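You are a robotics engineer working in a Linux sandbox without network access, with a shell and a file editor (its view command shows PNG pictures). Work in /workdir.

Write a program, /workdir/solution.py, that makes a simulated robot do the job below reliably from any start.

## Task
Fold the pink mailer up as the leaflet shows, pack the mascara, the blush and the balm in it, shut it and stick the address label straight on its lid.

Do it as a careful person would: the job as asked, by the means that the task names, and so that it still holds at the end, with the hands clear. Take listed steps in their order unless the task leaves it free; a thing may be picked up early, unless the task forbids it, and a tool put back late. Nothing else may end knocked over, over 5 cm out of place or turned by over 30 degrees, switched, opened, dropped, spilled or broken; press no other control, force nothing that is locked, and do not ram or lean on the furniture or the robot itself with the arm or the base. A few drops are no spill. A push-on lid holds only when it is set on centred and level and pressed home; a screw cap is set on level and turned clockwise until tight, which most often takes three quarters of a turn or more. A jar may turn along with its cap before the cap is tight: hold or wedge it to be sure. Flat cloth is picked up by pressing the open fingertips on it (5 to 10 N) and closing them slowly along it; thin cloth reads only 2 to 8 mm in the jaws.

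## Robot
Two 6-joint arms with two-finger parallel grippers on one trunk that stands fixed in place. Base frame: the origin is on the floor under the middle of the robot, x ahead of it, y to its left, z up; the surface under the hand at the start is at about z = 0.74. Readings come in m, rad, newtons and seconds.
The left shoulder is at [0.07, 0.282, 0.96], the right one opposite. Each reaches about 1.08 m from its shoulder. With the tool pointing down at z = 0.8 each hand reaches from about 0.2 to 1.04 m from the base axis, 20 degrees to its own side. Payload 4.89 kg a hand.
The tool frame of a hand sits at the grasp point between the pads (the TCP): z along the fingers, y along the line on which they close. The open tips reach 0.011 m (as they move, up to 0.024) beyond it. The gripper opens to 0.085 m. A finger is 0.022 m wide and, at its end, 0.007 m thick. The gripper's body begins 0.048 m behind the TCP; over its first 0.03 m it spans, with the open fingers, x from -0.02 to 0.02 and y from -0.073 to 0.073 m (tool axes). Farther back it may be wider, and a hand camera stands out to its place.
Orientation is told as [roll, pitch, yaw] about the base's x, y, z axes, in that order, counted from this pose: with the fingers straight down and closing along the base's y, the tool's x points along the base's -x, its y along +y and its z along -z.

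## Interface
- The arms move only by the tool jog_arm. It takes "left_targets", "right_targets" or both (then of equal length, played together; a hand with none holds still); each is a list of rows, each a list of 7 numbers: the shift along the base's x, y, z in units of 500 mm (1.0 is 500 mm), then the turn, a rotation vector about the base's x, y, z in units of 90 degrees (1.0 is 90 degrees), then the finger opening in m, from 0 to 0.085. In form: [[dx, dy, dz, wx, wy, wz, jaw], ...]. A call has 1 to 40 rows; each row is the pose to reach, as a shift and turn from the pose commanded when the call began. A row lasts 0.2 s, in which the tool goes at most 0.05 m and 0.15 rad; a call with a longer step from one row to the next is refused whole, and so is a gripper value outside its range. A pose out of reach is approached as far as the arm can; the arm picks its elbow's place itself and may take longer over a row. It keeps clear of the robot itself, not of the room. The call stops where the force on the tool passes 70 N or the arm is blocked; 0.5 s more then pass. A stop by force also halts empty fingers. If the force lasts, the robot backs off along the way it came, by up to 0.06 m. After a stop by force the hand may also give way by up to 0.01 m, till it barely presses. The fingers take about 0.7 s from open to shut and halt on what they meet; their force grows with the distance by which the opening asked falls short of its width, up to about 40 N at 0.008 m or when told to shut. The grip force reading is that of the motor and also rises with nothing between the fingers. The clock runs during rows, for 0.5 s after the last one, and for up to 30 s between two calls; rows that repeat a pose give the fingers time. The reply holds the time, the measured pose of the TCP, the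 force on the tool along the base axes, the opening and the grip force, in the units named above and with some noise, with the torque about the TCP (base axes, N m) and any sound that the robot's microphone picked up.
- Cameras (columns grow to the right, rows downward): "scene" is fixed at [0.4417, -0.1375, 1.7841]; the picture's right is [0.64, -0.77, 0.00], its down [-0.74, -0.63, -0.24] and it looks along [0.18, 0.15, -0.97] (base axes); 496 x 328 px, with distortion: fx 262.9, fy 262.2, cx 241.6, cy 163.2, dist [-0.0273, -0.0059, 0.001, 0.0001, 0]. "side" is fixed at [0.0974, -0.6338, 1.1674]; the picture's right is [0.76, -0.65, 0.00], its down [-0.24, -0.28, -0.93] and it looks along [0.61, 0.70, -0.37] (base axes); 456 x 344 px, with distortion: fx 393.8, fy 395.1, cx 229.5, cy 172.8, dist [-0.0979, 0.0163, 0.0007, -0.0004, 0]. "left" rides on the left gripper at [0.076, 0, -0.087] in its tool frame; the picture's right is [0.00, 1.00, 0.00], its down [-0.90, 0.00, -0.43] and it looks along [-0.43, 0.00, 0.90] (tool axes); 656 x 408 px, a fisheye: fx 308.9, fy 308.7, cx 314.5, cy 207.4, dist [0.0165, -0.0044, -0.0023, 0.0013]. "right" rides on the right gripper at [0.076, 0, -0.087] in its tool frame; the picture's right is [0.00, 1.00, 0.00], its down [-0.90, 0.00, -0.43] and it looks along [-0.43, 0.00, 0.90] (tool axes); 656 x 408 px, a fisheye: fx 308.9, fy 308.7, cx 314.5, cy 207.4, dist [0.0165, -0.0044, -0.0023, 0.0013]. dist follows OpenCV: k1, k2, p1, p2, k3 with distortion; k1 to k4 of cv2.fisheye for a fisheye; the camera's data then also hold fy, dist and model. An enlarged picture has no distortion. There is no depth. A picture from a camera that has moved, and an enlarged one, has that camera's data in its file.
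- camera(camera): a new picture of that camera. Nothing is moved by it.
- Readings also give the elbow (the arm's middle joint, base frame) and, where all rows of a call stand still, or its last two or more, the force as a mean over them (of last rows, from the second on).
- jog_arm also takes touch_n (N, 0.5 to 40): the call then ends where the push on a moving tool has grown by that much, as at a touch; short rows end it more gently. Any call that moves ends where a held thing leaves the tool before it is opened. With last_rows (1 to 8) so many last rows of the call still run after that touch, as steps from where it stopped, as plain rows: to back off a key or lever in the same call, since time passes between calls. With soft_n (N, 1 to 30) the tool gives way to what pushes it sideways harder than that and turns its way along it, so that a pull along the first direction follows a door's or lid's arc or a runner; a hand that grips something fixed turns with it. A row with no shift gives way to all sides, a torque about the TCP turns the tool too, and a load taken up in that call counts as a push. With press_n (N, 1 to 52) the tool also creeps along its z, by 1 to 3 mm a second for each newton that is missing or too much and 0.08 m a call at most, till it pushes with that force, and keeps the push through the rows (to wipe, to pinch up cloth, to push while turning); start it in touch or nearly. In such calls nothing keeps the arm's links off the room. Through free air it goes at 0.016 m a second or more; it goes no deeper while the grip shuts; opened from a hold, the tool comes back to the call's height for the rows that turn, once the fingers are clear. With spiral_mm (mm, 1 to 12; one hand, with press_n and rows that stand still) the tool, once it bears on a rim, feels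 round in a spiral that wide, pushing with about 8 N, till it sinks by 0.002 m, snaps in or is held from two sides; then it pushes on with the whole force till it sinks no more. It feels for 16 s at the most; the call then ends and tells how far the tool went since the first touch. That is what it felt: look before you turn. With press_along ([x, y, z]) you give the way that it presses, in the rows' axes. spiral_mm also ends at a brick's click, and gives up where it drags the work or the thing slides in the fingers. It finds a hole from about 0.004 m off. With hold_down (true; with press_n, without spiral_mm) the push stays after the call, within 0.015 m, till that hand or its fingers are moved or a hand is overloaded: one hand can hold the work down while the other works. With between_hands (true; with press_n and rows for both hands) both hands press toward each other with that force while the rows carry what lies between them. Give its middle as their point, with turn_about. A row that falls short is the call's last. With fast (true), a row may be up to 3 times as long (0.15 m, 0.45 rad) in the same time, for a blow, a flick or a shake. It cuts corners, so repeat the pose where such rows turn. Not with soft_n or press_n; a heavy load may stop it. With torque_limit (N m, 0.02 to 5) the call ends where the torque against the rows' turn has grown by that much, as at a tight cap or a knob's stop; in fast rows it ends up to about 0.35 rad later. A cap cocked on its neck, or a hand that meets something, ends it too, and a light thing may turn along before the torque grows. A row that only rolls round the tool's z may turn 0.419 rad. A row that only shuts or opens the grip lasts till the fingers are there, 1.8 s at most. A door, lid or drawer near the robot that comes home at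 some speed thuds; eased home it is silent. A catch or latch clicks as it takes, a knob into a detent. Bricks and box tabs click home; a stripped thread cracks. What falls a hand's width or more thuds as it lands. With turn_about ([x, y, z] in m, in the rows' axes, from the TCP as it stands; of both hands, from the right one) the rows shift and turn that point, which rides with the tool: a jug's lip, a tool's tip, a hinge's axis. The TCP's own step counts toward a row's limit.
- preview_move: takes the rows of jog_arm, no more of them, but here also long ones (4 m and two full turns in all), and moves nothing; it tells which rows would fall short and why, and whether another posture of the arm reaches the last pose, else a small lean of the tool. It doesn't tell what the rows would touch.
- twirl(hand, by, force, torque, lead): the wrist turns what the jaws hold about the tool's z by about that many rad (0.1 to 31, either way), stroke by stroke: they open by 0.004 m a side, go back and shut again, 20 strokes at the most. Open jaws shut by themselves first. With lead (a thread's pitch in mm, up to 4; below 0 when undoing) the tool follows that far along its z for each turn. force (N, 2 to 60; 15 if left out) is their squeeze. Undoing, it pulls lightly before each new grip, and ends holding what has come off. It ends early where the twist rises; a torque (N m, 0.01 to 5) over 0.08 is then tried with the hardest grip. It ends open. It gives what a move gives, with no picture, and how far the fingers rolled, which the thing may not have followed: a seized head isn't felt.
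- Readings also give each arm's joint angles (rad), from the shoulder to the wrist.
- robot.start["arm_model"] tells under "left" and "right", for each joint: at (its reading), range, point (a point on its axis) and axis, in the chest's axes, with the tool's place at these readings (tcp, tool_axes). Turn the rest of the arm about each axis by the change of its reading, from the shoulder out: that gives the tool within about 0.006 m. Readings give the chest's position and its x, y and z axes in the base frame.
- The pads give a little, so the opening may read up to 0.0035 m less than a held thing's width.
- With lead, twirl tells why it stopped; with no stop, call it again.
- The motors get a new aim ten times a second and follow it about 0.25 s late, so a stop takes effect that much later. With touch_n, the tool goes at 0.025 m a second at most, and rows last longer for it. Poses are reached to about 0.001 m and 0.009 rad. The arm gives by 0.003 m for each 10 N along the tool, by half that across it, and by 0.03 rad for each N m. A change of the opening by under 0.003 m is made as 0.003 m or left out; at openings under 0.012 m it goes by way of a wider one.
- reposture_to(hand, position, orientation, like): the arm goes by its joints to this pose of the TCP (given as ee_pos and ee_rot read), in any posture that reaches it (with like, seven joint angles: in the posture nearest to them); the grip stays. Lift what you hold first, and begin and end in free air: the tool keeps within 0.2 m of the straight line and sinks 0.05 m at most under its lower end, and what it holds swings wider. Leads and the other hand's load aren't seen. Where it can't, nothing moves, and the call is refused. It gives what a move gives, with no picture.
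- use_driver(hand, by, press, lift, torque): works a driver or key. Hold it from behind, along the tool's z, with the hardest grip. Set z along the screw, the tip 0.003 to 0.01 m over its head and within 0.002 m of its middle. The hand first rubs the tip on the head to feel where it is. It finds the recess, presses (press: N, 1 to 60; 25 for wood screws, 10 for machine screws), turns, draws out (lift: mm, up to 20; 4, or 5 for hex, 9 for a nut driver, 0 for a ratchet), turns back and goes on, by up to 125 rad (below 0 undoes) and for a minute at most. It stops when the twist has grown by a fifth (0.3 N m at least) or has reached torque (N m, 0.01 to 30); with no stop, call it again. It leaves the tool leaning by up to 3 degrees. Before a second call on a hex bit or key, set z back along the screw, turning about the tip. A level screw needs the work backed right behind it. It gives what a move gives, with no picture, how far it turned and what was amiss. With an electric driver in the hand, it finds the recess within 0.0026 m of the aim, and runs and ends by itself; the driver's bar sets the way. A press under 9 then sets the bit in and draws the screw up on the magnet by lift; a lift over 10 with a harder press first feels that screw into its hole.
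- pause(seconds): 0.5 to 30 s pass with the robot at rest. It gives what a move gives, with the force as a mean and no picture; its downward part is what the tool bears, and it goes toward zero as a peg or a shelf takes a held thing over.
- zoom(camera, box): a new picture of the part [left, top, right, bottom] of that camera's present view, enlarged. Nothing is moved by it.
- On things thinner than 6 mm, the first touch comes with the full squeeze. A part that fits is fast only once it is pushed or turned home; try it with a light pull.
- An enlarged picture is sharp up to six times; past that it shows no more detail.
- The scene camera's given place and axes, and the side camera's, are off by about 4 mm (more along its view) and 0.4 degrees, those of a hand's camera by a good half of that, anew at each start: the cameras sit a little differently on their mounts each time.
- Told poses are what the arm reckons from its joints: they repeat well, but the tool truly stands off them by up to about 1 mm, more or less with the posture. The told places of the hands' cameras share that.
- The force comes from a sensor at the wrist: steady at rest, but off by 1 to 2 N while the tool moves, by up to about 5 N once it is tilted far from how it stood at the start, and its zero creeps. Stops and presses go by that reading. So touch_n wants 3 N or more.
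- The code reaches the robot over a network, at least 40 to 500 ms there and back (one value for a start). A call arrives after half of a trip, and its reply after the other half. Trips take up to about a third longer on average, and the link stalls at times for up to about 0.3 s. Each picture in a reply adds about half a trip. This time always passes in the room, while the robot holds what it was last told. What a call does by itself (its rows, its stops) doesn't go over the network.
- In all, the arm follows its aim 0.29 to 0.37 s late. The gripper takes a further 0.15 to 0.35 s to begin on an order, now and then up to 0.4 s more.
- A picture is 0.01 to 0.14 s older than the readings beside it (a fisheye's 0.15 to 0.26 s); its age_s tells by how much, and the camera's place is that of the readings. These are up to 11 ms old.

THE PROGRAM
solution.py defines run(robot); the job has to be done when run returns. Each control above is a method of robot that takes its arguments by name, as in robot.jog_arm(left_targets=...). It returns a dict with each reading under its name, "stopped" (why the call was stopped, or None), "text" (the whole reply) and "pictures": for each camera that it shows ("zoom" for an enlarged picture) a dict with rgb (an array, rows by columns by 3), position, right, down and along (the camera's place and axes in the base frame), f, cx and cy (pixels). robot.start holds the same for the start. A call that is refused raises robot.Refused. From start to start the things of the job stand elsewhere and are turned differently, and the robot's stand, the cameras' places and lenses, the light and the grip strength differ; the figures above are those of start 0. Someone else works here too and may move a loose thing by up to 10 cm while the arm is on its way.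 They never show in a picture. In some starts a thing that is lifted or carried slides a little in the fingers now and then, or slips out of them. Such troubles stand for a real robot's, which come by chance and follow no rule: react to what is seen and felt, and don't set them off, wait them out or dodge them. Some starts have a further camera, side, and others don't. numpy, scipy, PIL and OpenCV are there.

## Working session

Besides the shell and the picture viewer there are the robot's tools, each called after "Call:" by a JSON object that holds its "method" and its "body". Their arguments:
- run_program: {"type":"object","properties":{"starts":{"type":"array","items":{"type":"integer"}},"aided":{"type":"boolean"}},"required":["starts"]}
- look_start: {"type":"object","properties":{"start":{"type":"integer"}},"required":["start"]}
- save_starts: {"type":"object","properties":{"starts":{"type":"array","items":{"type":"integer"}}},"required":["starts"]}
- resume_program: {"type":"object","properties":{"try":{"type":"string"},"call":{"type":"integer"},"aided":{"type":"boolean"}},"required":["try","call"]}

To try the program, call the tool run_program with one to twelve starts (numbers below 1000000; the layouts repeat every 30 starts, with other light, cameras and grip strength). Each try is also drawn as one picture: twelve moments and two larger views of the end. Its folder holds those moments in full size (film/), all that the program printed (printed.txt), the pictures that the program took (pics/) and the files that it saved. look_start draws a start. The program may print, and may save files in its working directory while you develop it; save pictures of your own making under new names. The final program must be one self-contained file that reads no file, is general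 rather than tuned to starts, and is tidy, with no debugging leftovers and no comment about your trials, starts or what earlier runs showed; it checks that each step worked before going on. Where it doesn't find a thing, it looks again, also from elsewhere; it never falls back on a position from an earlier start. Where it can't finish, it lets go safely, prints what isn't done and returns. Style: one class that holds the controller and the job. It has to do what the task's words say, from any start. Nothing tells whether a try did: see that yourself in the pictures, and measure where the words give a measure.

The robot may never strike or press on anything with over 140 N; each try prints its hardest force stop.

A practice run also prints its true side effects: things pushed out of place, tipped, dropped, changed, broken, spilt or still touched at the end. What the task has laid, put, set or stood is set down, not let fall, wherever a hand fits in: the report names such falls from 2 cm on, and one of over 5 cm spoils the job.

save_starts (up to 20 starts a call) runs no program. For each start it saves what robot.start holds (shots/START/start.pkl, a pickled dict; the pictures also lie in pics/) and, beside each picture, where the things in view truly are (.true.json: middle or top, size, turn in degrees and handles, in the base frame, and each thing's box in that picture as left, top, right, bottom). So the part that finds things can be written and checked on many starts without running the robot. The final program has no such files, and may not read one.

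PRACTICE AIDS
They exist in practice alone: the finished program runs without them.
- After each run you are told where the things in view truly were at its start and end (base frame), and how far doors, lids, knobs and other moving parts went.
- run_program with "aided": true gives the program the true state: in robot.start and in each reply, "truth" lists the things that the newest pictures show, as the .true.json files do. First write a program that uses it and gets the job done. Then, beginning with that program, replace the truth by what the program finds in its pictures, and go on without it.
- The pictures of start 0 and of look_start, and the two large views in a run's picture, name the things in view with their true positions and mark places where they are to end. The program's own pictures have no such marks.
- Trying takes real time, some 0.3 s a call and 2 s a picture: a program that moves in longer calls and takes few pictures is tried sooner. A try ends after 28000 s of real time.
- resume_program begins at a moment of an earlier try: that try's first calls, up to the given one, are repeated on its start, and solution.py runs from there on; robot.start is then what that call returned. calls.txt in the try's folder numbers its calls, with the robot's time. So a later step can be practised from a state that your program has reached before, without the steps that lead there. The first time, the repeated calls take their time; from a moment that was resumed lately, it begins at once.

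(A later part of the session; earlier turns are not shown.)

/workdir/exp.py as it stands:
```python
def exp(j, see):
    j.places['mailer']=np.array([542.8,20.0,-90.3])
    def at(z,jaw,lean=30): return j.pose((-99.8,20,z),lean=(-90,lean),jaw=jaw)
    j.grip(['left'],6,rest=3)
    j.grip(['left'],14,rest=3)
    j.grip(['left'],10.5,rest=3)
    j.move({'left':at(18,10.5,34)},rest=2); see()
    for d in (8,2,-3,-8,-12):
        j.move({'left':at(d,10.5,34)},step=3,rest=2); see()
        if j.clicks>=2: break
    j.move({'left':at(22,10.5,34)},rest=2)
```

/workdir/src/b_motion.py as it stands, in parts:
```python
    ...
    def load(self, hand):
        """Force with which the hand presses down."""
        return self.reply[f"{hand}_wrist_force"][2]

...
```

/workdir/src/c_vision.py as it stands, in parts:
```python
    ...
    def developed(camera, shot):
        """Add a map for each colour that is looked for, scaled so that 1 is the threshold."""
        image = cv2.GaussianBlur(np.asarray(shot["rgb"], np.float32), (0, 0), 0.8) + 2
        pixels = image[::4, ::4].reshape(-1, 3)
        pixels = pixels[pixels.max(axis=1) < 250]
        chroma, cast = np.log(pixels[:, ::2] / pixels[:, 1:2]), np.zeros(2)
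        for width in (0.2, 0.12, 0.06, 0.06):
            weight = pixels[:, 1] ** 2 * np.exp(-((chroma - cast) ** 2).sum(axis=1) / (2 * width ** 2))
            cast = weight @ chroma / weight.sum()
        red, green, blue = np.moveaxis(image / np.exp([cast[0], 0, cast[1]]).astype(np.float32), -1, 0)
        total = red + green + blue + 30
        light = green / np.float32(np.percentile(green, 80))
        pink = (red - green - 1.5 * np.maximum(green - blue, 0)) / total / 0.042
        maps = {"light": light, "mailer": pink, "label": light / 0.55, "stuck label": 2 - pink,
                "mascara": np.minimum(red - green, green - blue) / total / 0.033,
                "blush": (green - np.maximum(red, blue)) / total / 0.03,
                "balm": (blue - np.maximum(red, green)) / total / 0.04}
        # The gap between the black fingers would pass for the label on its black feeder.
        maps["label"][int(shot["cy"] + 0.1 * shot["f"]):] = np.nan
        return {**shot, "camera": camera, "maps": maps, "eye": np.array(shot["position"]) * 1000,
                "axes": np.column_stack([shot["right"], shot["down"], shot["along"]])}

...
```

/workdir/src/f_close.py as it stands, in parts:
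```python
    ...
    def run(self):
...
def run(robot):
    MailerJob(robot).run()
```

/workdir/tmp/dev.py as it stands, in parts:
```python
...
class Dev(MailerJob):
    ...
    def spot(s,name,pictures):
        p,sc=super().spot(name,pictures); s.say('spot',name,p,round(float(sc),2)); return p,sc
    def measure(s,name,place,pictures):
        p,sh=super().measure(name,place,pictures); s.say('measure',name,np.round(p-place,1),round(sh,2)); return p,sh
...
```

```bash
cd /workdir && sed -n 195,222p runs/069_start11/log.txt | cut -c1-260; python3 - <<'E'
import cv2
a=cv2.imread('/workdir/runs/069_start11/pics/401_left.png'); b=cv2.imread('/workdir/runs/069_start11/pics/405_left.png')
import numpy as np
cv2.imwrite('/workdir/tmp/a.png',np.hstack([a,b]))
E
sed -n 197,202p runs/069_start9/calls.txt | cut -c1-600
```

```text
191 jog_arm t=441 lock_side:930 L[-92,20,87] F[-2,2,3] w64.8 g0 R[30,-5,6] F[-2,-4,23] w0.0 g23 | M592,19,-91 Fwall=59 Bwall=56 LFear=114 LBear=113 LLwing=17 LOwall=102 LWtop=25 LIwall=33 RFear=72 RBear=70 ROwall=38
192 jog_arm t=442 let_go:269<lock_side:932 L[-92,21,86] F[-2,1,2] w64.8 g0 R[29,-6,41] F[0,-1,-1] w0.0 g26 | M592,19,-91 Fwall=58 Bwall=57 LFear=114 LBear=113 LLwing=17 LOwall=102 LWtop=23 LIwall=36 RFear=72 RBear=70 ROwall=38
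193 jog_arm t=444 lock_side:933 L[-92,20,85] F[-2,1,2] w64.8 g0 R[31,-6,111] F[0,0,1] w0.0 g27 | M592,19,-91 Fwall=58 Bwall=57 LFear=114 LBear=113 LLwing=17 LOwall=102 LWtop=23 LIwall=37 RFear=72 RBear=70 ROwall=38
194 jog_arm t=446 draw_walls_upright:918<lock_side:935 R[118,7,80] F[0,-1,0] w81.2 g0 | M592,19,-91 Fwall=58 Bwall=57 LFear=114 LBear=113 LLwing=17 LOwall=102 LWtop=23 LIwall=38 RFear=72 RBear=70 ROwall=38
195 jog_arm t=452 draw_walls_upright:919<lock_side:935 R[100,1,51] F[0,-1,7] w26.8 g0 | M591,19,-91 Fwall=58 Bwall=57 LLwing=17 LWtop=36 LIwall=39 RFear=92 ROwall=38
196 jog_arm t=456 lock_side:937 L[-79,20,42] F[-1,0,0] w52.4 g0 R[100,1,51] F[-1,-1,6] w26.8 g0 | M591,19,-91 Fwall=58 Bwall=57 LLwing=17 LWtop=85 LIwall=40 RFear=92 ROwall=38
197 jog_arm t=459 lock_side:937 L[-91,20,19] F[2,-1,1] w26.0 g4 R[100,1,51] F[-1,-1,6] w26.4 g0 | M592,18,-91 Fwall=58 Bwall=57 LLwing=17 LIwall=71 RFear=87 RBear=84 ROwall=38
198 jog_arm t=460 lock_side:937 L[-101,20,20] F[0,-1,3] w10.4 g10 R[99,1,51] F[0,-2,8] w26.0 g0 | M592,20,-91 Fwall=58 Bwall=57 LLwing=17 LWtop=69 LIwall=110 RFear=85 RBear=81 ROwall=28
199 jog_arm t=463 grip:257<seat_tabs:949 L[-101,20,19] F[0,0,2] w9.2 g20 R[99,1,51] F[0,-2,8] w26.0 g0 | M592,20,-91 Fwall=58 Bwall=57 LLwing=17 LWtop=72 LIwall=108 RFear=85 RBear=81 ROwall=28
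200 jog_arm t=464 grip:257<seat_tabs:953 L[-101,20,19] F[0,1,-2] w10.4 g0 R[99,1,51] F[0,-2,8] w26.4 g0 | M592,20,-90 Fwall=58 Bwall=57 LLwing=17 LWtop=75 LIwall=105 RFear=85 RBear=81 ROwall=28
201 jog_arm t=467 seat_tabs:954<lock_side:940 L[-101,19,11] F[-1,-3,21] w10.4 g0 R[99,1,51] F[-1,-1,7] w26.0 g0heard: click, click | M592,20,-90 Fwall=58 Bwall=57 LLwing=17 RFear=85 RBear=81 ROwall=28
202 jog_arm t=469 grip:257<seat_tabs:957 L[-101,19,11] F[-1,0,-2] w13.6 g0 R[99,1,51] F[0,-1,8] w26.4 g0 | M592,20,-90 Fwall=58 Bwall=57 LLwing=17 RFear=85 RBear=81 ROwall=28
203 jog_arm t=470 seat_tabs:958<lock_side:940 L[-101,21,20] F[-1,0,-3] w13.6 g0 R[99,1,51] F[0,-1,8] w26.4 g0 | M592,20,-90 Fwall=58 Bwall=57 LLwing=17 RFear=85 RBear=81 ROwall=28
204 jog_arm t=472 grip:257<seat_tabs:959 L[-101,19,24] F[-1,0,-2] w50.4 g0 R[99,1,51] F[0,-1,8] w26.4 g0 | M592,20,-90 Fwall=58 Bwall=57 LLwing=17 RFear=85 RBear=81 ROwall=28
205 jog_arm t=475 seat_tabs:960<lock_side:940 L[-172,-30,162] F[0,0,-1] w50.4 g0 R[99,1,51] F[0,-2,8] w26.4 g0 | M592,20,-90 Bwall=88 LLwing=17 RFear=85 RBear=81 ROwall=28
206 jog_arm t=477 let_go:269<seat_tabs:961 R[100,1,93] F[0,0,0] w28.8 g0 | M592,20,-90 Bwall=88 LLwing=17 RFear=85 RBear=81 ROwall=28
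207 jog_arm t=478 rise:277<view_mailer:503 L[-172,-30,269] F[0,0,-1] w50.4 g0 R[100,1,266] F[0,0,1] w28.8 g0 | M592,20,-90 Bwall=88 LLwing=17 RFear=85 RBear=81 ROwall=28
208 jog_arm t=482 view_mailer:504<look:519 L[-115,49,290] F[0,0,-1] w85.3 g0 R[115,51,290] F[0,-1,1] w84.8 g0 | M592,20,-90 Bwall=88 LLwing=17 RFear=85 RBear=81 ROwall=28
## look share 0.48 at [597.2, 20.9, -92.1] err 5.2,0.9,-2.1 LLwing 23/17 RFear 71/85 RBear 73/81 ROwall 29/28
## look share 0.63 at [598.7, 20.9, -91.0] err 6.7,0.9,-1.0 Fwall 83/90 LLwing 22/17 RFear 72/85 RBear 73/81 ROwall 29/28
## look share 0.63 at [598.7, 20.9, -91.0] err 6.7,0.9,-1.0 Fwall 83/90 LLwing 22/17 RFear 72/85 RBear 73/81 ROwall 29/28
211 jog_arm t=490 search:540<look:529 L[-312,106,330] F[0,0,0] w85.3 g0 R[348,113,330] F[-1,-1,0] w84.8 g0 | M592,20,-90 Bwall=88 LLwing=17 RFear=85 RBear=81 ROwall=28
## spot mailer [592.          12.         -90.51775303] 0.84
215 jog_arm t=494 view_mailer:504<look:519 L[-115,49,290] F[0,0,-1] w85.3 g0 R[115,51,290] F[0,0,0] w84.8 g0 | M592,20,-90 Bwall=88 LLwing=17 RFear=85 RBear=81 ROwall=28
## look share 0.52 at [597.4, 20.4, -92.1] err 5.4,0.4,-2.1 LLwing 24/17 LOwall 87/90 LWtop 97/89 RFear 71/85 RBear 73/81 ROwall 29/28
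## look share 0.61 at [598.7, 20.9, -91.1] err 6.7,0.9,-1.1 Fwall 83/90 LLwing 23/17 RFear 72/85 RBear 73/81 ROwall 29/28
## look share 0.61 at [598.7, 20.9, -91.1] err 6.7,0.9,-1.1 Fwall 83/90 LLwing 23/17 RFear 73/85 RBear 73/81 ROwall 29/28
218 jog_arm t=502 search:540<look:529 L[-312,107,330] F[0,0,-1] w85.3 g0 R[348,112,330] F[0,-1,0] w84.8 g0 | M592,20,-90 Bwall=88 LLwing=17 RFear=85 RBear=81 ROwall=28
197 440.6 s jog_arm
198 442.1 s jog_arm
199 444.0 s jog_arm
200 446.6 s jog_arm
201 448.6 s jog_arm
202 450.5 s jog_arm
```

View /workdir/tmp/a.png

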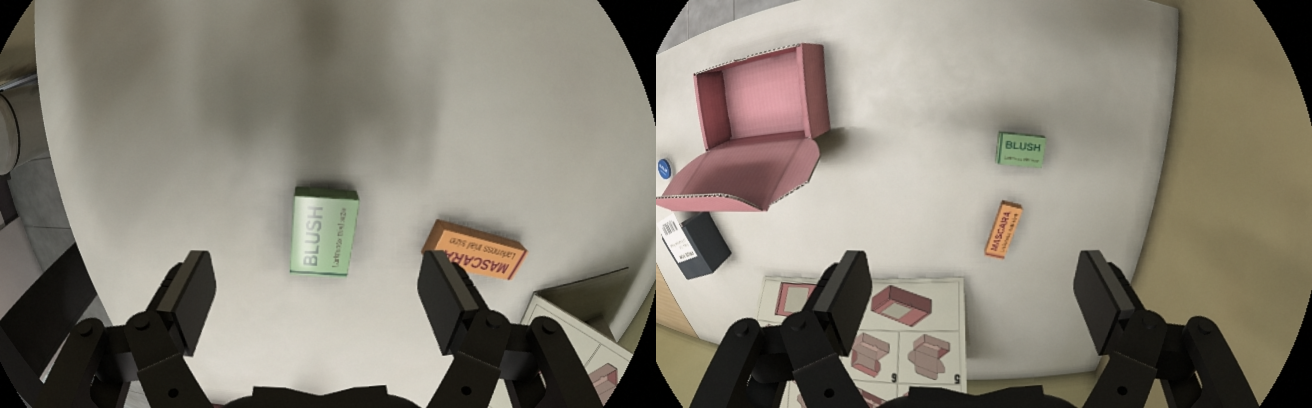

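```bash
cd /workdir && cat tmp/seat.sh; for s in 1 2 4 5 6 7 9 11 12 15 19 29; do echo "== $s"; grep -E "seat_tabs:95[34]|seat_tabs:949|lock_side:937" runs/069_start$s/log.txt | awk '{print}' | sed -E 's/^([0-9]+) jog_arm t=[0-9]+ [^ ]+ /\1 /; s/\| M[^ ]+//; s/(Fwall|Bwall|LLwing|ROwall|[LR][FB]ear)=[-0-9]+ ?//g' | grep -E "click" | cut -c1-140; done
```

```text
#!/bin/bash
grep -E 'seat_tabs|click' runs/$1/log.txt | sed -e 's/jog_arm t=[0-9]* //' -e 's/<[a-z_]*:[0-9]*//g' -e 's/STOP.*|/STOP |/' -e 's/ R\[[^]]*\] F\[[^]]*\] w2[0-9.]* g0//' -e 's/[LR][FB]ear=[0-9]* //g' -e 's/[FB]wall=[0-9]* //g' -e 's/LLwing=[0-9]* //'| cut -c1-130
== 1
211 L[-99,19,11] F[-2,-2,17] w10.4 g0 R[99,1,51] F[-1,-1,8] w27.7 g0heard: click, click  LWtop=87 LIwall=92 
246 R[99,20,11] F[1,-2,20] w10.8 g1heard: click, click  LWtop=87 LIwall=92 RWtop=88 RIwall=92
== 2
208 L[-100,19,12] F[2,-4,21] w10.7 g0 R[99,2,51] F[0,0,3] w28.5 g0heard: click, click  
242 R[100,20,19] F[1,0,-1] w9.6 g14heard: click, click  RWtop=81 RIwall=100
== 4
198 L[-100,19,11] F[-3,-1,22] w11.2 g2 R[98,1,52] F[-1,1,6] w28.5 g0heard: click, click  LWtop=88 
233 R[99,20,11] F[2,2,22] w11.2 g1heard: click, click  LWtop=88
== 5
216 L[-100,19,11] F[-1,-4,21] w10.8 g1 R[99,1,51] F[-1,0,6] w28.0 g0heard: click, click  LWtop=88 LIwall=92 
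237 R[100,20,11] F[-1,-1,21] w10.8 g0heard: click, click  LWtop=88 LIwall=92 RWtop=88 RIwall=92
== 6
169 L[-100,19,12] F[1,-3,21] w10.8 g1 R[99,2,53] F[1,1,4] w26.6 g0heard: click, click  LWtop=88 
190 R[100,20,12] F[3,-1,20] w11.2 g1heard: click, click  LWtop=88 RWtop=87 RIwall=92
== 7
186 L[-100,20,11] F[-1,0,22] w10.8 g2 R[98,2,51] F[-1,0,5] w26.9 g0heard: click, click  
207 R[99,19,11] F[2,-1,20] w10.8 g1heard: click, click  RWtop=88
== 9
196 L[-99,19,10] F[-1,-5,54] w11.9 g2 R[99,1,51] F[0,0,6] w28.4 g0heard: click, click  LWtop=94 LIwall=86 
== 11
201 L[-101,19,11] F[-1,-3,21] w10.4 g0 R[99,1,51] F[-1,-1,7] w26.0 g0heard: click, click  
236 R[99,20,12] F[1,-2,21] w10.8 g1heard: click, click  RWtop=87 RIwall=92
== 12
162 L[-100,19,9] F[0,3,54] w10.4 g1heard: click, click  LWtop=94 LIwall=86 
183 R[99,19,12] F[3,-1,20] w10.8 g1heard: click, click  LWtop=94 LIwall=86 RWtop=87 RIwall=92
== 15
208 L[-99,20,11] F[-2,-3,21] w10.7 g2 R[100,1,50] F[1,0,5] w28.3 g0heard: click, click  LWtop=88 
236 R[100,19,11] F[1,-1,21] w10.7 g1heard: click, click  LWtop=88
== 19
180 L[-99,19,11] F[0,1,36] w10.8 g0 R[98,1,51] F[-2,0,7] w28.1 g0heard: click, click  LWtop=94 LIwall=86 
201 R[100,20,12] F[-1,-2,18] w10.8 g1heard: click, click  LWtop=93 LIwall=87 RWtop=87 RIwall=92
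== 29
204 L[-99,19,10] F[0,0,52] w11.2 g2 R[100,0,51] F[1,-1,6] w28.1 g0heard: click, click  
223 R[100,21,18] F[0,0,0] w9.6 g18heard: click, click  RWtop=81 RIwall=100
```

```bash
cd /workdir && for s in 1 2 4 5 6 7 9 11 12 15 19 29; do echo "== $s: $(grep -c 'look share' runs/069_start$s/log.txt) looks; low: $(grep 'look share' runs/069_start$s/log.txt | awk '$4<0.78{printf "%s ",$4}')"; echo "   spots: $(grep '## spot' runs/069_start$s/log.txt | awk '{printf "%s:%s ",substr($3,1,3),$NF}' | cut -c1-230)";  echo "   meas: $(grep '## measure' runs/069_start$s/log.txt | awk '{printf "%s:%s ",substr($3,1,3),$NF}'| cut -c1-200)"; done
```

```text
== 1: 41 looks; low: 0.46 0.60 0.61 0.61 0.59 0.60 0.61 0.59 
   spots: mai:0.88 lab:0.13 blu:0.82 mas:0.75 bal:0.91 lab:0.67 lab:0.75 bal:0.9 mai:0.88 mai:0.87 blu:0.89 mas:0.78 bal:0.88 lab:0.77 
   meas: lab:0.45 bal:0.74 blu:0.98 blu:0.79 mas:0.99 mas:0.77 bal:0.78 lab:0.58 
== 2: 41 looks; low: 0.54 0.65 0.63 0.57 0.57 0.58 
   spots: mai:0.93 lab:0.74 blu:0.87 mas:0.84 bal:0.84 lab:0.76 blu:0.89 mai:0.81 mai:0.81 blu:0.9 mas:0.82 bal:0.88 lab:0.77 
   meas: lab:0.58 blu:0.98 blu:0.81 blu:1.0 blu:0.9 mas:0.86 mas:0.95 bal:0.74 lab:0.58 
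== 4: 40 looks; low: 0.49 0.64 0.64 0.51 0.63 0.63 0.50 0.62 
   spots: mai:0.95 lab:0.73 blu:0.89 mas:0.89 bal:0.75 lab:0.72 blu:0.87 mai:0.8 mai:0.8 blu:0.87 mas:0.78 bal:0.88 lab:0.72 
   meas: lab:0.42 blu:0.97 blu:0.61 blu:0.97 blu:0.65 mas:0.93 mas:0.85 bal:0.77 lab:0.42 
== 5: 36 looks; low: 0.58 0.71 
   spots: mai:0.94 lab:0.73 blu:0.89 mas:0.9 bal:0.89 lab:0.76 bal:0.89 blu:0.87 mas:0.86 bal:0.9 bal:0.88 lab:0.76 
   meas: lab:0.58 bal:0.71 blu:0.97 blu:0.77 mas:0.8 mas:0.93 bal:0.74 bal:0.74 lab:0.58 
== 6: 34 looks; low: 0.67 0.69 0.70 0.67 
   spots: mai:0.92 lab:0.7 blu:0.86 mas:0.86 bal:0.91 lab:0.74 mas:0.82 mai:0.77 blu:0.88 mas:0.79 bal:0.9 lab:0.71 
   meas: lab:0.58 mas:0.91 mas:0.92 blu:0.97 blu:0.56 mas:0.93 mas:0.92 bal:0.74 lab:0.58 
== 7: 33 looks; low: 
   spots: mai:0.94 lab:0.69 blu:0.89 mas:0.86 bal:0.92 lab:0.75 bal:0.84 blu:0.89 mas:0.82 bal:0.84 lab:0.74 
   meas: lab:0.58 bal:0.76 blu:0.96 blu:0.7 mas:0.89 mas:0.96 bal:0.77 lab:0.58 
== 9: 30 looks; low: 0.51 0.49 0.69 0.10 0.10 0.11 0.10 0.10 0.11 
   spots: mai:0.91 lab:0.43 blu:0.89 mas:0.89 bal:0.91 lab:0.8 lab:0.81 mas:0.58 mai:0.49 mai:0.49 mai:0.49 
   meas: lab:0.58 mas:0.66 mas:0.8 
== 11: 37 looks; low: 0.48 0.63 0.63 0.52 0.61 0.61 0.41 0.64 
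   spots: mai:0.89 lab:0.28 blu:0.93 mas:0.86 bal:0.91 lab:0.74 lab:0.78 mas:0.77 mai:0.84 mai:0.84 blu:0.44 blu:0.93 blu:0.44 blu:0.93 blu:0.44 blu:0.93 blu:0.45 blu:0.92 blu:0.44 blu:0.93 blu:0.45 blu:0.92 blu:0.45 blu:0.93 blu:0.44 blu:0
   meas: lab:0.58 mas:0.93 mas:0.83 
== 12: 30 looks; low: 
   spots: mai:0.93 lab:0.66 blu:0.86 mas:0.87 bal:0.92 lab:0.7 bal:0.89 blu:0.87 mas:0.82 bal:0.89 lab:0.71 
   meas: lab:0.58 bal:0.74 blu:0.97 blu:0.92 mas:0.81 mas:0.93 bal:0.75 lab:0.58 
== 15: 38 looks; low: 0.63 0.64 0.64 0.65 
   spots: mai:0.96 lab:0.75 blu:0.95 mas:0.86 bal:0.91 lab:0.78 bal:0.88 blu:0.88 mai:0.86 blu:0.88 mas:0.8 bal:0.89 lab:0.78 
   meas: lab:0.58 bal:0.76 blu:0.94 blu:0.64 blu:0.98 blu:0.6 mas:0.95 mas:0.83 bal:0.75 lab:0.58 
== 19: 32 looks; low: 0.73 0.73 
   spots: mai:0.94 lab:0.68 blu:0.94 mas:0.86 bal:0.81 lab:0.72 mas:0.84 blu:0.7 blu:0.56 mas:0.83 mas:0.86 bal:0.89 lab:0.72 
   meas: lab:0.58 mas:0.97 mas:0.93 blu:0.7 blu:0.64 blu:0.66 blu:0.67 mas:0.94 mas:1.0 mas:0.87 mas:0.98 bal:0.73 lab:0.58 
== 29: 32 looks; low: 
   spots: mai:0.94 lab:0.63 blu:0.9 mas:0.89 bal:0.92 lab:0.73 mas:0.61 blu:0.91 bal:0.89 blu:0.9 mas:0.57 bal:0.89 lab:0.74 
   meas: lab:0.45 mas:0.87 mas:0.82 blu:0.97 blu:0.92 bal:0.75 blu:0.99 blu:0.94 mas:0.83 mas:0.9 bal:0.75 lab:0.45 
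```

```bash
cd /workdir && for s in 12 19 29 1 7; do echo "== $s"; awk '/STEP lock the left/{p=1} /STEP lock the right/{p=0} p' runs/069_start$s/log.txt | grep -E "seat_tabs:95[34]|seat_tabs:949|lock_side:93[057]" | sed -E 's/^([0-9]+) jog_arm t=[0-9]+ ([a-z]+)[^ ]+ /\1 \2 /; s/\| M[^ ]+//; s/(Fwall|Bwall|LLwing|ROwall)=[-0-9]+ ?//g; s/R\[[^]]*\] F\[[^]]*\] //' | cut -c1-150; done
```

```text
== 12
146 lock L[-92,20,86] F[-1,-1,5] w64.8 g1 w0.0 g18  LFear=115 LBear=113 LOwall=102 LWtop=26 LIwall=32 RFear=71 RBear=70 
149 draw L[-92,20,85] F[-1,-2,4] w64.8 g0 w81.6 g0  LFear=114 LBear=113 LOwall=101 LWtop=25 LIwall=36 RFear=71 RBear=70 
150 draw w27.6 g0  LWtop=39 LIwall=37 RFear=92 RBear=88 
151 lock L[-79,19,42] F[1,0,2] w52.4 g0 w27.6 g0  LWtop=66 LIwall=59 RFear=93 RBear=88 
152 lock L[-92,20,17] F[0,0,0] w24.0 g0 w26.8 g0 STOP stopped in row 9 (right hand): the held thing left the tool; the commanded pose is now the measu
153 lock L[-92,20,17] F[0,0,0] w24.0 g1 w26.8 g0  LWtop=67 LIwall=100 RFear=92 RBear=86 
154 lock L[-100,20,18] F[2,-1,-1] w9.6 g9 w26.8 g0  tilt1 LWtop=67 LIwall=113 RBear=84 
155 grip L[-100,20,18] F[0,-1,0] w9.2 g7 w26.8 g0  LWtop=66 LIwall=114 RBear=84 
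156 grip L[-100,21,18] F[2,-1,0] w10.4 g1 w26.8 g0  LWtop=64 LIwall=115 RFear=88 RBear=83 
157 seat L[-100,20,13] F[-1,0,25] w10.4 g1 w26.8 g0  LWtop=69 LIwall=110 RFear=88 RBear=83 
158 seat L[-100,20,12] F[-3,-1,42] w10.4 g1 w26.8 g0  LWtop=70 LIwall=109 RFear=87 RBear=83 
159 grip L[-100,19,12] F[-1,-2,40] w10.4 g10 w26.8 g0  LWtop=70 LIwall=109 RFear=87 RBear=82 
160 seat L[-100,19,12] F[-3,0,45] w10.4 g10 w26.8 g0  LWtop=70 LIwall=109 RFear=87 RBear=82 
161 grip L[-100,19,12] F[0,1,2] w10.4 g0 w26.8 g0  LWtop=68 LIwall=111 RFear=87 RBear=82 
162 seat L[-100,19,9] F[0,3,54] w10.4 g1heard: click, click  LWtop=94 LIwall=86 RFear=87 RBear=82 
== 19
168 lock L[-91,19,86] F[-2,0,5] w64.5 g0 w0.0 g16  LFear=116 LBear=113 LOwall=102 LWtop=24 LIwall=35 RFear=72 RBear=70 
171 draw L[-91,20,85] F[-2,-1,3] w64.5 g1 w81.5 g0  LFear=113 LBear=112 LOwall=101 LWtop=23 LIwall=39 RFear=72 RBear=70 
172 draw L[-92,20,85] F[-3,0,1] w64.8 g0 w29.7 g0 STOP stopped in row 28 (right hand): the held thing left the tool; the commanded pose is now the mea
173 draw L[-92,20,85] F[-3,0,1] w64.8 g0 w28.1 g0  LWtop=36 LIwall=40 
174 lock L[-79,20,43] F[-1,0,1] w51.3 g0 w28.1 g0  LWtop=66 LIwall=60 
175 lock L[-92,20,18] F[0,-1,0] w25.1 g1 w28.1 g0  LWtop=66 LIwall=100 
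176 lock L[-100,20,20] F[2,-1,-2] w10.8 g2 w28.1 g0  LWtop=67 LIwall=113 RFear=88 
177 grip L[-99,20,20] F[3,0,-1] w9.2 g17 w28.1 g0  LWtop=67 LIwall=113 RFear=87 RBear=88 
178 grip L[-99,20,20] F[0,0,-1] w10.8 g0 w28.1 g0  LWtop=64 LIwall=114 RFear=87 RBear=88 
179 seat L[-100,19,13] F[-2,-1,24] w10.8 g1 w28.1 g0  LWtop=70 LIwall=109 RFear=87 RBear=88 
180 seat L[-99,19,11] F[0,1,36] w10.8 g0 w28.1 g0heard: click, click  LWtop=94 LIwall=86 RFear=87 RBear=88 
== 29
189 lock L[-91,20,86] F[-2,0,5] w64.7 g1 w0.0 g28  LFear=114 LBear=114 LOwall=101 LWtop=35 LIwall=25 RFear=73 RBear=70 
192 draw L[-91,19,85] F[-1,-1,4] w64.7 g0 w81.9 g0  LFear=114 LBear=114 LOwall=101 LWtop=35 LIwall=27 RFear=73 RBear=70 
193 draw L[-92,19,84] F[-2,-1,4] w65.3 g0 w28.1 g0  LWtop=47 LIwall=28 RFear=94 RBear=87 
194 lock L[-79,19,42] F[0,-1,4] w51.5 g1 w28.1 g0  LWtop=67 LIwall=59 RFear=94 RBear=87 
195 lock L[-92,19,17] F[1,-1,1] w25.2 g1 w28.1 g0  LWtop=68 LIwall=98 RFear=93 RBear=87 
196 lock L[-99,20,19] F[3,-1,0] w9.1 g16 w28.1 g0  LWtop=68 LIwall=112 RFear=92 RBear=86 
197 grip L[-99,20,19] F[2,0,2] w9.1 g10 w28.1 g0  tilt1 LWtop=67 LIwall=113 RBear=86 
198 grip L[-99,20,19] F[1,0,1] w11.2 g1 w28.1 g0  LWtop=65 LIwall=114 RBear=85 
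199 seat L[-99,19,13] F[1,-3,25] w10.9 g1 w28.1 g0  LWtop=70 LIwall=109 RBear=85 
200 seat L[-99,19,12] F[1,-1,41] w10.9 g0 w28.1 g0  LWtop=70 LIwall=109 RBear=85 
201 grip L[-99,19,12] F[2,-1,41] w10.9 g14 w28.1 g0  LWtop=70 LIwall=109 RBear=85 
202 seat L[-99,19,12] F[0,-4,46] w10.9 g13 w28.1 g0  LWtop=70 LIwall=109 RBear=85 
203 grip L[-100,18,12] F[0,1,4] w10.9 g0 w28.1 g0  LWtop=68 LIwall=111 RBear=85 
204 seat L[-99,19,10] F[0,0,52] w11.2 g2 w28.1 g0heard: click, click  RBear=85 
== 1
200 lock L[-92,20,86] F[-2,1,2] w64.4 g0 w0.0 g26  LFear=115 LBear=114 LOwall=102 LWtop=24 LIwall=35 RFear=71 RBear=69 
203 draw w81.4 g0  LFear=114 LBear=113 LOwall=102 LWtop=23 LIwall=40 RFear=71 RBear=69 
204 draw L[-92,19,84] F[-3,-1,-2] w65.2 g0 w29.5 g0 STOP stopped in row 28 (right hand): the held thing left the tool; the commanded pose is now the m
205 draw w28.1 g0  LWtop=36 LIwall=41 RBear=87 
206 lock L[-79,20,42] F[-2,-1,-1] w51.8 g0 w28.1 g0  LWtop=80 LIwall=44 RBear=87 
207 lock L[-92,19,19] F[1,-3,3] w26.3 g8 w28.1 g0  LWtop=94 LIwall=67 RBear=82 
208 lock L[-100,19,20] F[-1,-3,0] w9.4 g7 w27.7 g0  LWtop=71 LIwall=109 RFear=87 RBear=81 
209 grip L[-100,19,20] F[0,-3,0] w9.4 g23 w27.7 g0  LWtop=72 LIwall=108 RFear=87 RBear=81 
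210 grip L[-100,20,19] F[0,-1,-4] w10.4 g1 w28.1 g0  LWtop=76 LIwall=104 RFear=87 RBear=81 
211 seat L[-99,19,11] F[-2,-2,17] w10.4 g0 w27.7 g0heard: click, click  LWtop=87 LIwall=92 RFear=87 RBear=81 
== 7
176 lock L[-92,20,86] F[-1,2,5] w64.9 g0 w0.0 g24  LFear=115 LBear=113 LOwall=102 LWtop=28 LIwall=31 RFear=72 RBear=71 
179 draw L[-92,20,85] F[-1,1,4] w64.9 g1 w81.7 g0  LFear=114 LBear=114 LOwall=102 LWtop=27 LIwall=35 RFear=72 RBear=71 
180 draw w26.9 g0  LWtop=41 LIwall=35 RFear=92 RBear=92 
181 lock L[-79,20,43] F[0,1,2] w52.4 g1 w27.1 g0  LIwall=35 RFear=92 RBear=92 
182 lock L[-90,20,21] F[4,1,9] w26.5 g4 w26.9 g0  LWtop=98 LIwall=62 RFear=92 RBear=93 
183 lock L[-100,20,21] F[0,0,6] w12.4 g11 w26.9 g0  LWtop=70 LIwall=107 RFear=87 RBear=84 
184 grip L[-100,20,21] F[-2,-1,6] w9.2 g13 w26.9 g0  LWtop=71 LIwall=109 RFear=87 RBear=84 
185 grip L[-100,20,21] F[1,0,0] w10.8 g0 w26.9 g0  LWtop=76 LIwall=103 RFear=87 RBear=84 
186 seat L[-100,20,11] F[-1,0,22] w10.8 g2 w26.9 g0heard: click, click  RFear=87 RBear=84 
```

```bash
cd /workdir && cat tmp/vis.py | head -40; cat runs/069_start11/pics/401_left.json; python3 - <<'E'
import cv2,numpy as np
a=cv2.imread('/workdir/runs/069_start11/pics/401_left.png')[...,::-1]
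for y in range(180,285,8): print(y,[tuple(a[y,x]) for x in (285,297,335,350,365)].__repr__().replace('np.uint8',''))
E
cat tmp/ed.py tmp/x.py
```

```text
import numpy as np, cv2, json
def load(f):
    c=json.load(open(f[:-4]+'.json')); c={k:(np.array(v) if isinstance(v,list) else v) for k,v in c.items()}
    c['rgb']=cv2.imread(f)[:,:,::-1].copy(); return c
def project(c,P):
    d=P-c['position']
    x=d@c['right'];y=d@c['down'];z=d@c['along']
    m=c.get('model'); fy=c.get('fy',c['f'])
    if m=='fisheye':
        r=np.hypot(x,y); t=np.arctan2(r,z); k=c['dist']; t2=t*t
        s=t*(1+t2*(k[0]+t2*(k[1]+t2*(k[2]+t2*k[3]))))/np.maximum(r,1e-9)
        u,v=x*s,y*s
    else:
        z=np.maximum(z,1e-3);u,v=x/z,y/z
        if m=='radial':
            k1,k2,p1,p2,k3=c['dist'];r2=np.minimum(u*u+v*v,2);g=1+r2*(k1+r2*(k2+r2*k3))
            u,v=u*g+2*p1*u*v+p2*(r2+2*u*u),v*g+p1*(r2+2*v*v)+2*p2*u*v
    return np.stack([c['f']*u+c['cx'],fy*v+c['cy']],-1)
def ortho(c,o,ex,ey,xr,yr,res):
    xs=np.arange(xr[0],xr[1],res); ys=np.arange(yr[1],yr[0],-res)
    P=np.asarray(o)+xs[None,:,None]*np.asarray(ex)+ys[:,None,None]*np.asarray(ey)
    uv=project(c,P).astype(np.float32)
    return cv2.remap(c['rgb'],uv[...,0],uv[...,1],cv2.INTER_LINEAR)
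{"position": [0.7326, 0.5158, 0.9432], "right": [1.0, -0.0034, 0.0002], "down": [-0.0031, -0.9034, 0.4287], "along": [-0.0014, -0.4287, -0.9034], "f": 308.9, "cx": 314.5, "cy": 207.4, "fy": 308.7, "dist": [0.0165, -0.0044, -0.0023, 0.0013], "model": "fisheye", "age_s": 0.209}180 [((152), (149), (140)), ((114), (113), (102)), ((87), (86), (76)), ((125), (122), (113)), ((158), (155), (144))]
188 [((148), (147), (138)), ((41), (47), (31)), ((52), (53), (44)), ((77), (76), (68)), ((155), (153), (143))]
196 [((143), (142), (134)), ((144), (154), (132)), ((51), (59), (37)), ((50), (58), (38)), ((156), (154), (144))]
204 [((144), (142), (135)), ((185), (196), (174)), ((156), (172), (146)), ((147), (168), (136)), ((161), (159), (149))]
212 [((146), (144), (136)), ((187), (197), (175)), ((154), (171), (143)), ((147), (169), (136)), ((161), (160), (150))]
220 [((145), (143), (136)), ((188), (200), (177)), ((153), (172), (143)), ((147), (172), (137)), ((165), (162), (153))]
228 [((146), (145), (135)), ((187), (201), (177)), ((154), (174), (143)), ((151), (177), (140)), ((167), (165), (156))]
236 [((147), (145), (137)), ((190), (204), (179)), ((156), (178), (145)), ((153), (180), (141)), ((171), (169), (159))]
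244 [((154), (153), (145)), ((191), (207), (180)), ((160), (180), (148)), ((156), (181), (143)), ((174), (172), (162))]
252 [((161), (159), (151)), ((191), (208), (180)), ((140), (157), (126)), ((143), (161), (130)), ((178), (176), (165))]
260 [((171), (169), (160)), ((192), (210), (181)), ((111), (121), (96)), ((165), (171), (153)), ((185), (182), (172))]
268 [((180), (177), (167)), ((181), (204), (170)), ((161), (187), (149)), ((189), (186), (176)), ((191), (189), (177))]
276 [((191), (188), (178)), ((181), (181), (168)), ((154), (175), (149)), ((189), (186), (176)), ((194), (191), (179))]
284 [((198), (194), (183)), ((198), (194), (183)), ((188), (185), (175)), ((196), (193), (181)), ((199), (195), (183))]
def rep(f,*pairs):
    p='/workdir/src/'+f; import glob; p=glob.glob(p+'*')[0]; s=open(p).read()
    for a,b in zip(pairs[::2],pairs[1::2]):
        assert s.count(a)==1,(f,s.count(a),a); s=s.replace(a,b)
    open(p,'w').write(s)
def fun(f,name,new):
    """replace one method"""
    import glob,re; p=glob.glob('/workdir/src/'+f+'*')[0]; s=open(p).read()
    m=re.search(r'(    @staticmethod\n)?    def '+name+r'\(.*?(?=\n    @static|\n    def |\n    # ---|\n\ndef run|\Z)',s,re.S); assert m,name
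    open(p,'w').write(s[:m.start()]+new.strip('\n')+'\n'+s[m.end():] if new.strip() else s[:m.start()]+s[m.end()+1:])
"""x.py RUN STATECALL CALL exp.py : build an experiment that starts at CALL with the state saved at STATECALL"""
import sys,glob
run,sc,call,exp=sys.argv[1:5]
src=''.join(open(f).read() for f in sorted(glob.glob('/workdir/src/*.py')))
state=open(f'/workdir/runs/{run}/state_{sc}.pkl','rb').read()
src+=f"\nSTATE={state!r}\nFIRST=''\nLAST=''\nCALL0={call}\n"+open('/workdir/tmp/dev.py').read()+'''
def run(robot):
    spy=Spy(robot); j=spy.job=Dev(spy); st=pickle.loads(STATE)[1]
    for k in('aim','jaw'): st.pop(k)
    vars(j).update(st)
    def see(*cams):
        for c in cams: spy.camera(camera=c)
        j.say('see',spy.n,spy.folds())
    try: exp(j,see)
    except Exception: traceback.print_exc(); print(traceback.format_exc()[-600:])
'''+open(exp).read()
compile(src,'s','exec'); open('/workdir/solution.py','w').write(src)
```

```bash
cd /workdir && cat > tmp/glare.py <<'E'
import sys,glob,json,re,pickle,numpy as np,cv2
sys.path.insert(0,'/workdir/tmp'); import vis
src=''.join(open(f).read() for f in sorted(glob.glob('/workdir/src/*.py')))
def make(s):
    g={}; exec(s,g); J=g['MailerJob']; j=J.__new__(J); j.mounts={c:np.zeros(6) for c in('scene','left','right')}; j.places={}; j.folds=dict.fromkeys(g['PANELS'],0.); return j
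old=make(src); new=make(src.replace('/ total / 0.03,','/ total / 0.02,'))
def one(run):
    o=[]
    for f in sorted(glob.glob(run+'/pics/*_left.png')):
        c=json.load(open(f[:-4]+'.json')); z=c['position'][2]
        if z>0.96: continue
        c=vis.load(f); kind='close' if z>0.9 else 'grasp'
        r=[]
        for name in ('blush','mascara'):
            t=''
            for j in (old,new)[:2 if name=='blush' else 1]:
                p=j.developed('left',c); pl,sc=j.spot(name,[p])
                if pl is None or sc<0.2: continue
                axis=np.array(c['position'][:2])*1000+np.array(c['along'][:2])/np.linalg.norm(c['along'][:2])*(116 if kind=='close' else 76)
                if np.linalg.norm(pl[:2]-axis)>45: continue
                v,sh=j.measure(name,pl,[p]); t+=f" [{sc:.2f} {sh:.2f} d{np.linalg.norm(pl[:2]-axis):.0f} {np.round(v[:2]-axis,1)} {v[2]:.0f}]"
            if t: r.append(name[:3]+t)
        o.append(f"{run[-7:]} {f[-12:-9]} {kind} "+' '.join(r))
    return o
from multiprocessing import Pool
with Pool(8) as P:
    for o in P.map(one,sorted(glob.glob('/workdir/runs/069_*'))): print('\n'.join(o[:9]))
E
python3 tmp/glare.py
```

```text
_start1 316 close blu [0.88 1.00 d18 [-10.9  12.1] -54] [0.90 0.89 d18 [-11.   11.9] -54]
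_start1 320 grasp blu [0.88 0.96 d3 [-0.3  2.3] -54] [0.87 0.96 d3 [-0.4  2.2] -54]
_start1 332 close mas [0.79 0.96 d1 [ 0.6 -0.5] -104]
_start1 336 grasp mas [0.80 0.93 d3 [1.  1.8] -104]
start11 024 close mas [0.77 0.96 d9 [-2.4  9. ] -106]
start11 029 grasp mas [0.76 0.73 d4 [-0.6  1.4] -105]
start11 307 close blu [0.43 0.47 d11 [4.9 1.6] -4] [0.58 0.81 d9 [5.  2.4] -185]
start11 315 close blu [0.44 0.40 d9 [4.8 1.4] -5] [0.58 0.84 d6 [5.  2.3] -185]
start11 323 close blu [0.43 0.45 d9 [5.6 1.6] -4] [0.58 0.77 d10 [5.6 2.4] -185]
start11 331 close blu [0.44 0.43 d9 [4.9 1.4] -4] [0.58 0.79 d9 [5.1 2.2] -185]
start11 342 close blu [0.43 0.48 d9 [5.3 1.5] -184] [0.58 0.83 d9 [5.3 2.2] -185]
start11 350 close blu [0.44 0.43 d9 [5.  1.3] -4] [0.58 0.81 d6 [5.2 2.2] -185]
start11 358 close blu [0.44 0.49 d9 [5.4 1.2] -4] [0.58 0.84 d6 [5.4 2. ] -185]
start12 253 close blu [0.89 0.84 d5 [ 0.2 -0.4] -58] [0.91 0.97 d5 [-0.6 -0.7] -58]
start12 257 grasp blu [0.86 0.54 d8 [ 0.2 -2.9] -59] [0.88 0.58 d5 [-0.5 -2.5] -58]
start12 269 close mas [0.81 0.87 d6 [1.  1.7] -54]
start12 273 grasp mas [0.79 0.73 d3 [ 0.2 -1.6] -54]
start15 035 close blu [0.88 0.87 d3 [6.1 0.5] -86] [0.88 0.91 d3 [5.3 0.6] -86]
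start15 040 grasp blu [0.83 0.43 d12 [-7.2 -3.3] -87] [0.86 0.49 d12 [-3.1 -2.7] -87]
start15 308 close blu [0.87 0.85 d11 [-4.3 -1.6] -86] [0.88 0.98 d11 [-4.9 -1.6] -86]
start15 312 grasp blu [0.85 0.43 d9 [-2.5 -3. ] -87] [0.88 0.48 d9 [-2.9 -0.8] -86]
start15 324 close mas [0.77 0.91 d12 [2.8 8.9] -144]
start15 328 grasp mas [0.73 0.52 d9 [-2.7  1.6] -144]
start19 021 close mas [0.84 0.97 d17 [16.7  8.5] -17]
start19 026 grasp mas [0.82 0.95 d1 [0.3 0.5] -17]
start19 036 close blu [0.71 0.59 d0 [ 4.4 -3.7] -180] [0.79 0.70 d0 [ 4.4 -3. ] -181]
start19 041 grasp blu [0.78 0.48 d6 [ 0.5 -0.6] -180] [0.82 0.56 d6 [-0.2 -0.2] -181]
start19 272 close blu [0.55 0.55 d6 [ 0.5 -0.5] -180] [0.71 0.71 d2 [0.8 0.2] -181]
start19 276 grasp blu [0.70 0.43 d3 [-0.1  1.1] -2] [0.76 0.62 d3 [0.  0.7] -1]
start19 288 close mas [0.83 0.94 d6 [-0.4 -0.5] -17]
start19 292 grasp mas [0.78 0.91 d5 [ 0.1 -0.3] -17]
start19 303 close mas [0.85 0.91 d8 [-3.4 -2.8] -18]
_start2 023 close blu [0.88 0.90 d9 [7.6 7.5] -77] [0.89 0.99 d9 [7.  7.3] -77]
_start2 028 grasp blu [0.87 0.56 d7 [-0.7 -0.6] -79] [0.89 0.58 d7 [-1.3 -0.2] -77]
_start2 317 close blu [0.89 0.98 d6 [-2.5  0.1] -77] [0.91 1.00 d6 [-3.  -0.1] -77]
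_start2 321 grasp blu [0.87 0.51 d5 [-0.9  0.6] -77] [0.88 0.62 d5 [-1.1  0.2] -77]
_start2 333 close mas [0.81 0.91 d4 [0.6 0.7] -25]
_start2 337 grasp mas [0.77 0.71 d6 [-0.5 -1.4] -25]
start29 023 close mas [0.62 0.80 d12 [2.5 9.7] -161]
start29 028 grasp mas [0.67 0.61 d3 [-0.7 -0.9] -161]
start29 037 close blu [0.89 0.85 d8 [4.3 5.9] -132] [0.90 0.98 d8 [3.6 6.3] -131]
start29 042 grasp blu [0.84 0.45 d7 [-0.7 -0.1] -131] [0.88 0.52 d7 [-1.1 -0. ] -131]
start29 300 close blu [0.88 0.92 d4 [-1.6 -0.7] -132] [0.91 1.00 d4 [-2.1 -0.4] -132]
start29 304 grasp blu [0.85 0.47 d4 [-0.4 -0.3] -132] [0.89 0.63 d4 [-0.9 -0.3] -132]
start29 316 close mas [0.57 0.82 d4 [-1.6  0.1] -161]
start29 320 grasp mas [0.67 0.76 d3 [-0.7 -0.4] -161]
_start4 023 close blu [0.85 0.88 d11 [ 7.3 -1.6] -16] [0.86 0.97 d9 [ 6.9 -2.1] -16]
_start4 028 grasp blu [0.82 0.43 d5 [ 2.1 -1.9] -17] [0.85 0.46 d5 [ 1.9 -2.1] -17]
_start4 304 close blu [0.87 0.84 d6 [-0.6 -2.2] -16] [0.89 0.97 d6 [-0.8 -2.9] -16]
_start4 308 grasp blu [0.81 0.42 d6 [ 1.4 -2.4] -15] [0.84 0.51 d6 [ 0.3 -2.3] -13]
_start4 320 close mas [0.76 0.88 d12 [-8.1  5.3] -160]
_start4 324 grasp mas [0.69 0.47 d5 [-1.4  1. ] -160]
_start5 310 close blu [0.88 1.00 d0 [0.8 2. ] -58] [0.90 0.85 d0 [0.4 2.3] -58]
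_start5 314 grasp blu [0.88 0.86 d2 [-0.6  1.2] -57] [0.89 0.78 d2 [-0.6  0.6] -57]
_start5 325 close mas [0.88 0.71 d5 [-1.1 -4.1] -63]
_start5 330 grasp mas [0.79 0.88 d4 [-1.   0.5] -63]
_start6 021 close mas [0.81 0.78 d4 [4. 3.] -35]
_start6 025 grasp mas [0.78 0.44 d2 [-2.4 -0.8] -34]
_start6 264 close blu [0.90 0.89 d4 [ 7.1 -0.1] -106] [0.90 0.70 d4 [6.9 0.3] -106]
_start6 268 grasp blu [0.85 0.60 d1 [-0.3  1. ] -105] [0.84 0.28 d3 [-0.7 -2.3] -113]
_start6 280 close mas [0.79 0.63 d5 [-0.1 -1.3] -35]
_start6 284 grasp mas [0.76 0.47 d1 [-2.4 -0.8] -34]
_start7 279 close blu [0.88 0.85 d9 [-2.1  3.5] -144] [0.89 0.97 d9 [-2.7  4. ] -144]
_start7 283 grasp blu [0.86 0.44 d9 [-0.8  4. ] -143] [0.87 0.44 d9 [-1.4  4.2] -143]
_start7 295 close mas [0.79 0.92 d4 [0.1 3.4] -123]
_start7 299 grasp mas [0.76 0.69 d4 [-1.2  2.3] -123]
_start9 024 close mas [0.59 0.65 d5 [3.6 0.8] -180]
_start9 029 grasp mas [0.71 0.73 d5 [-0.5  1.9] -180]
```

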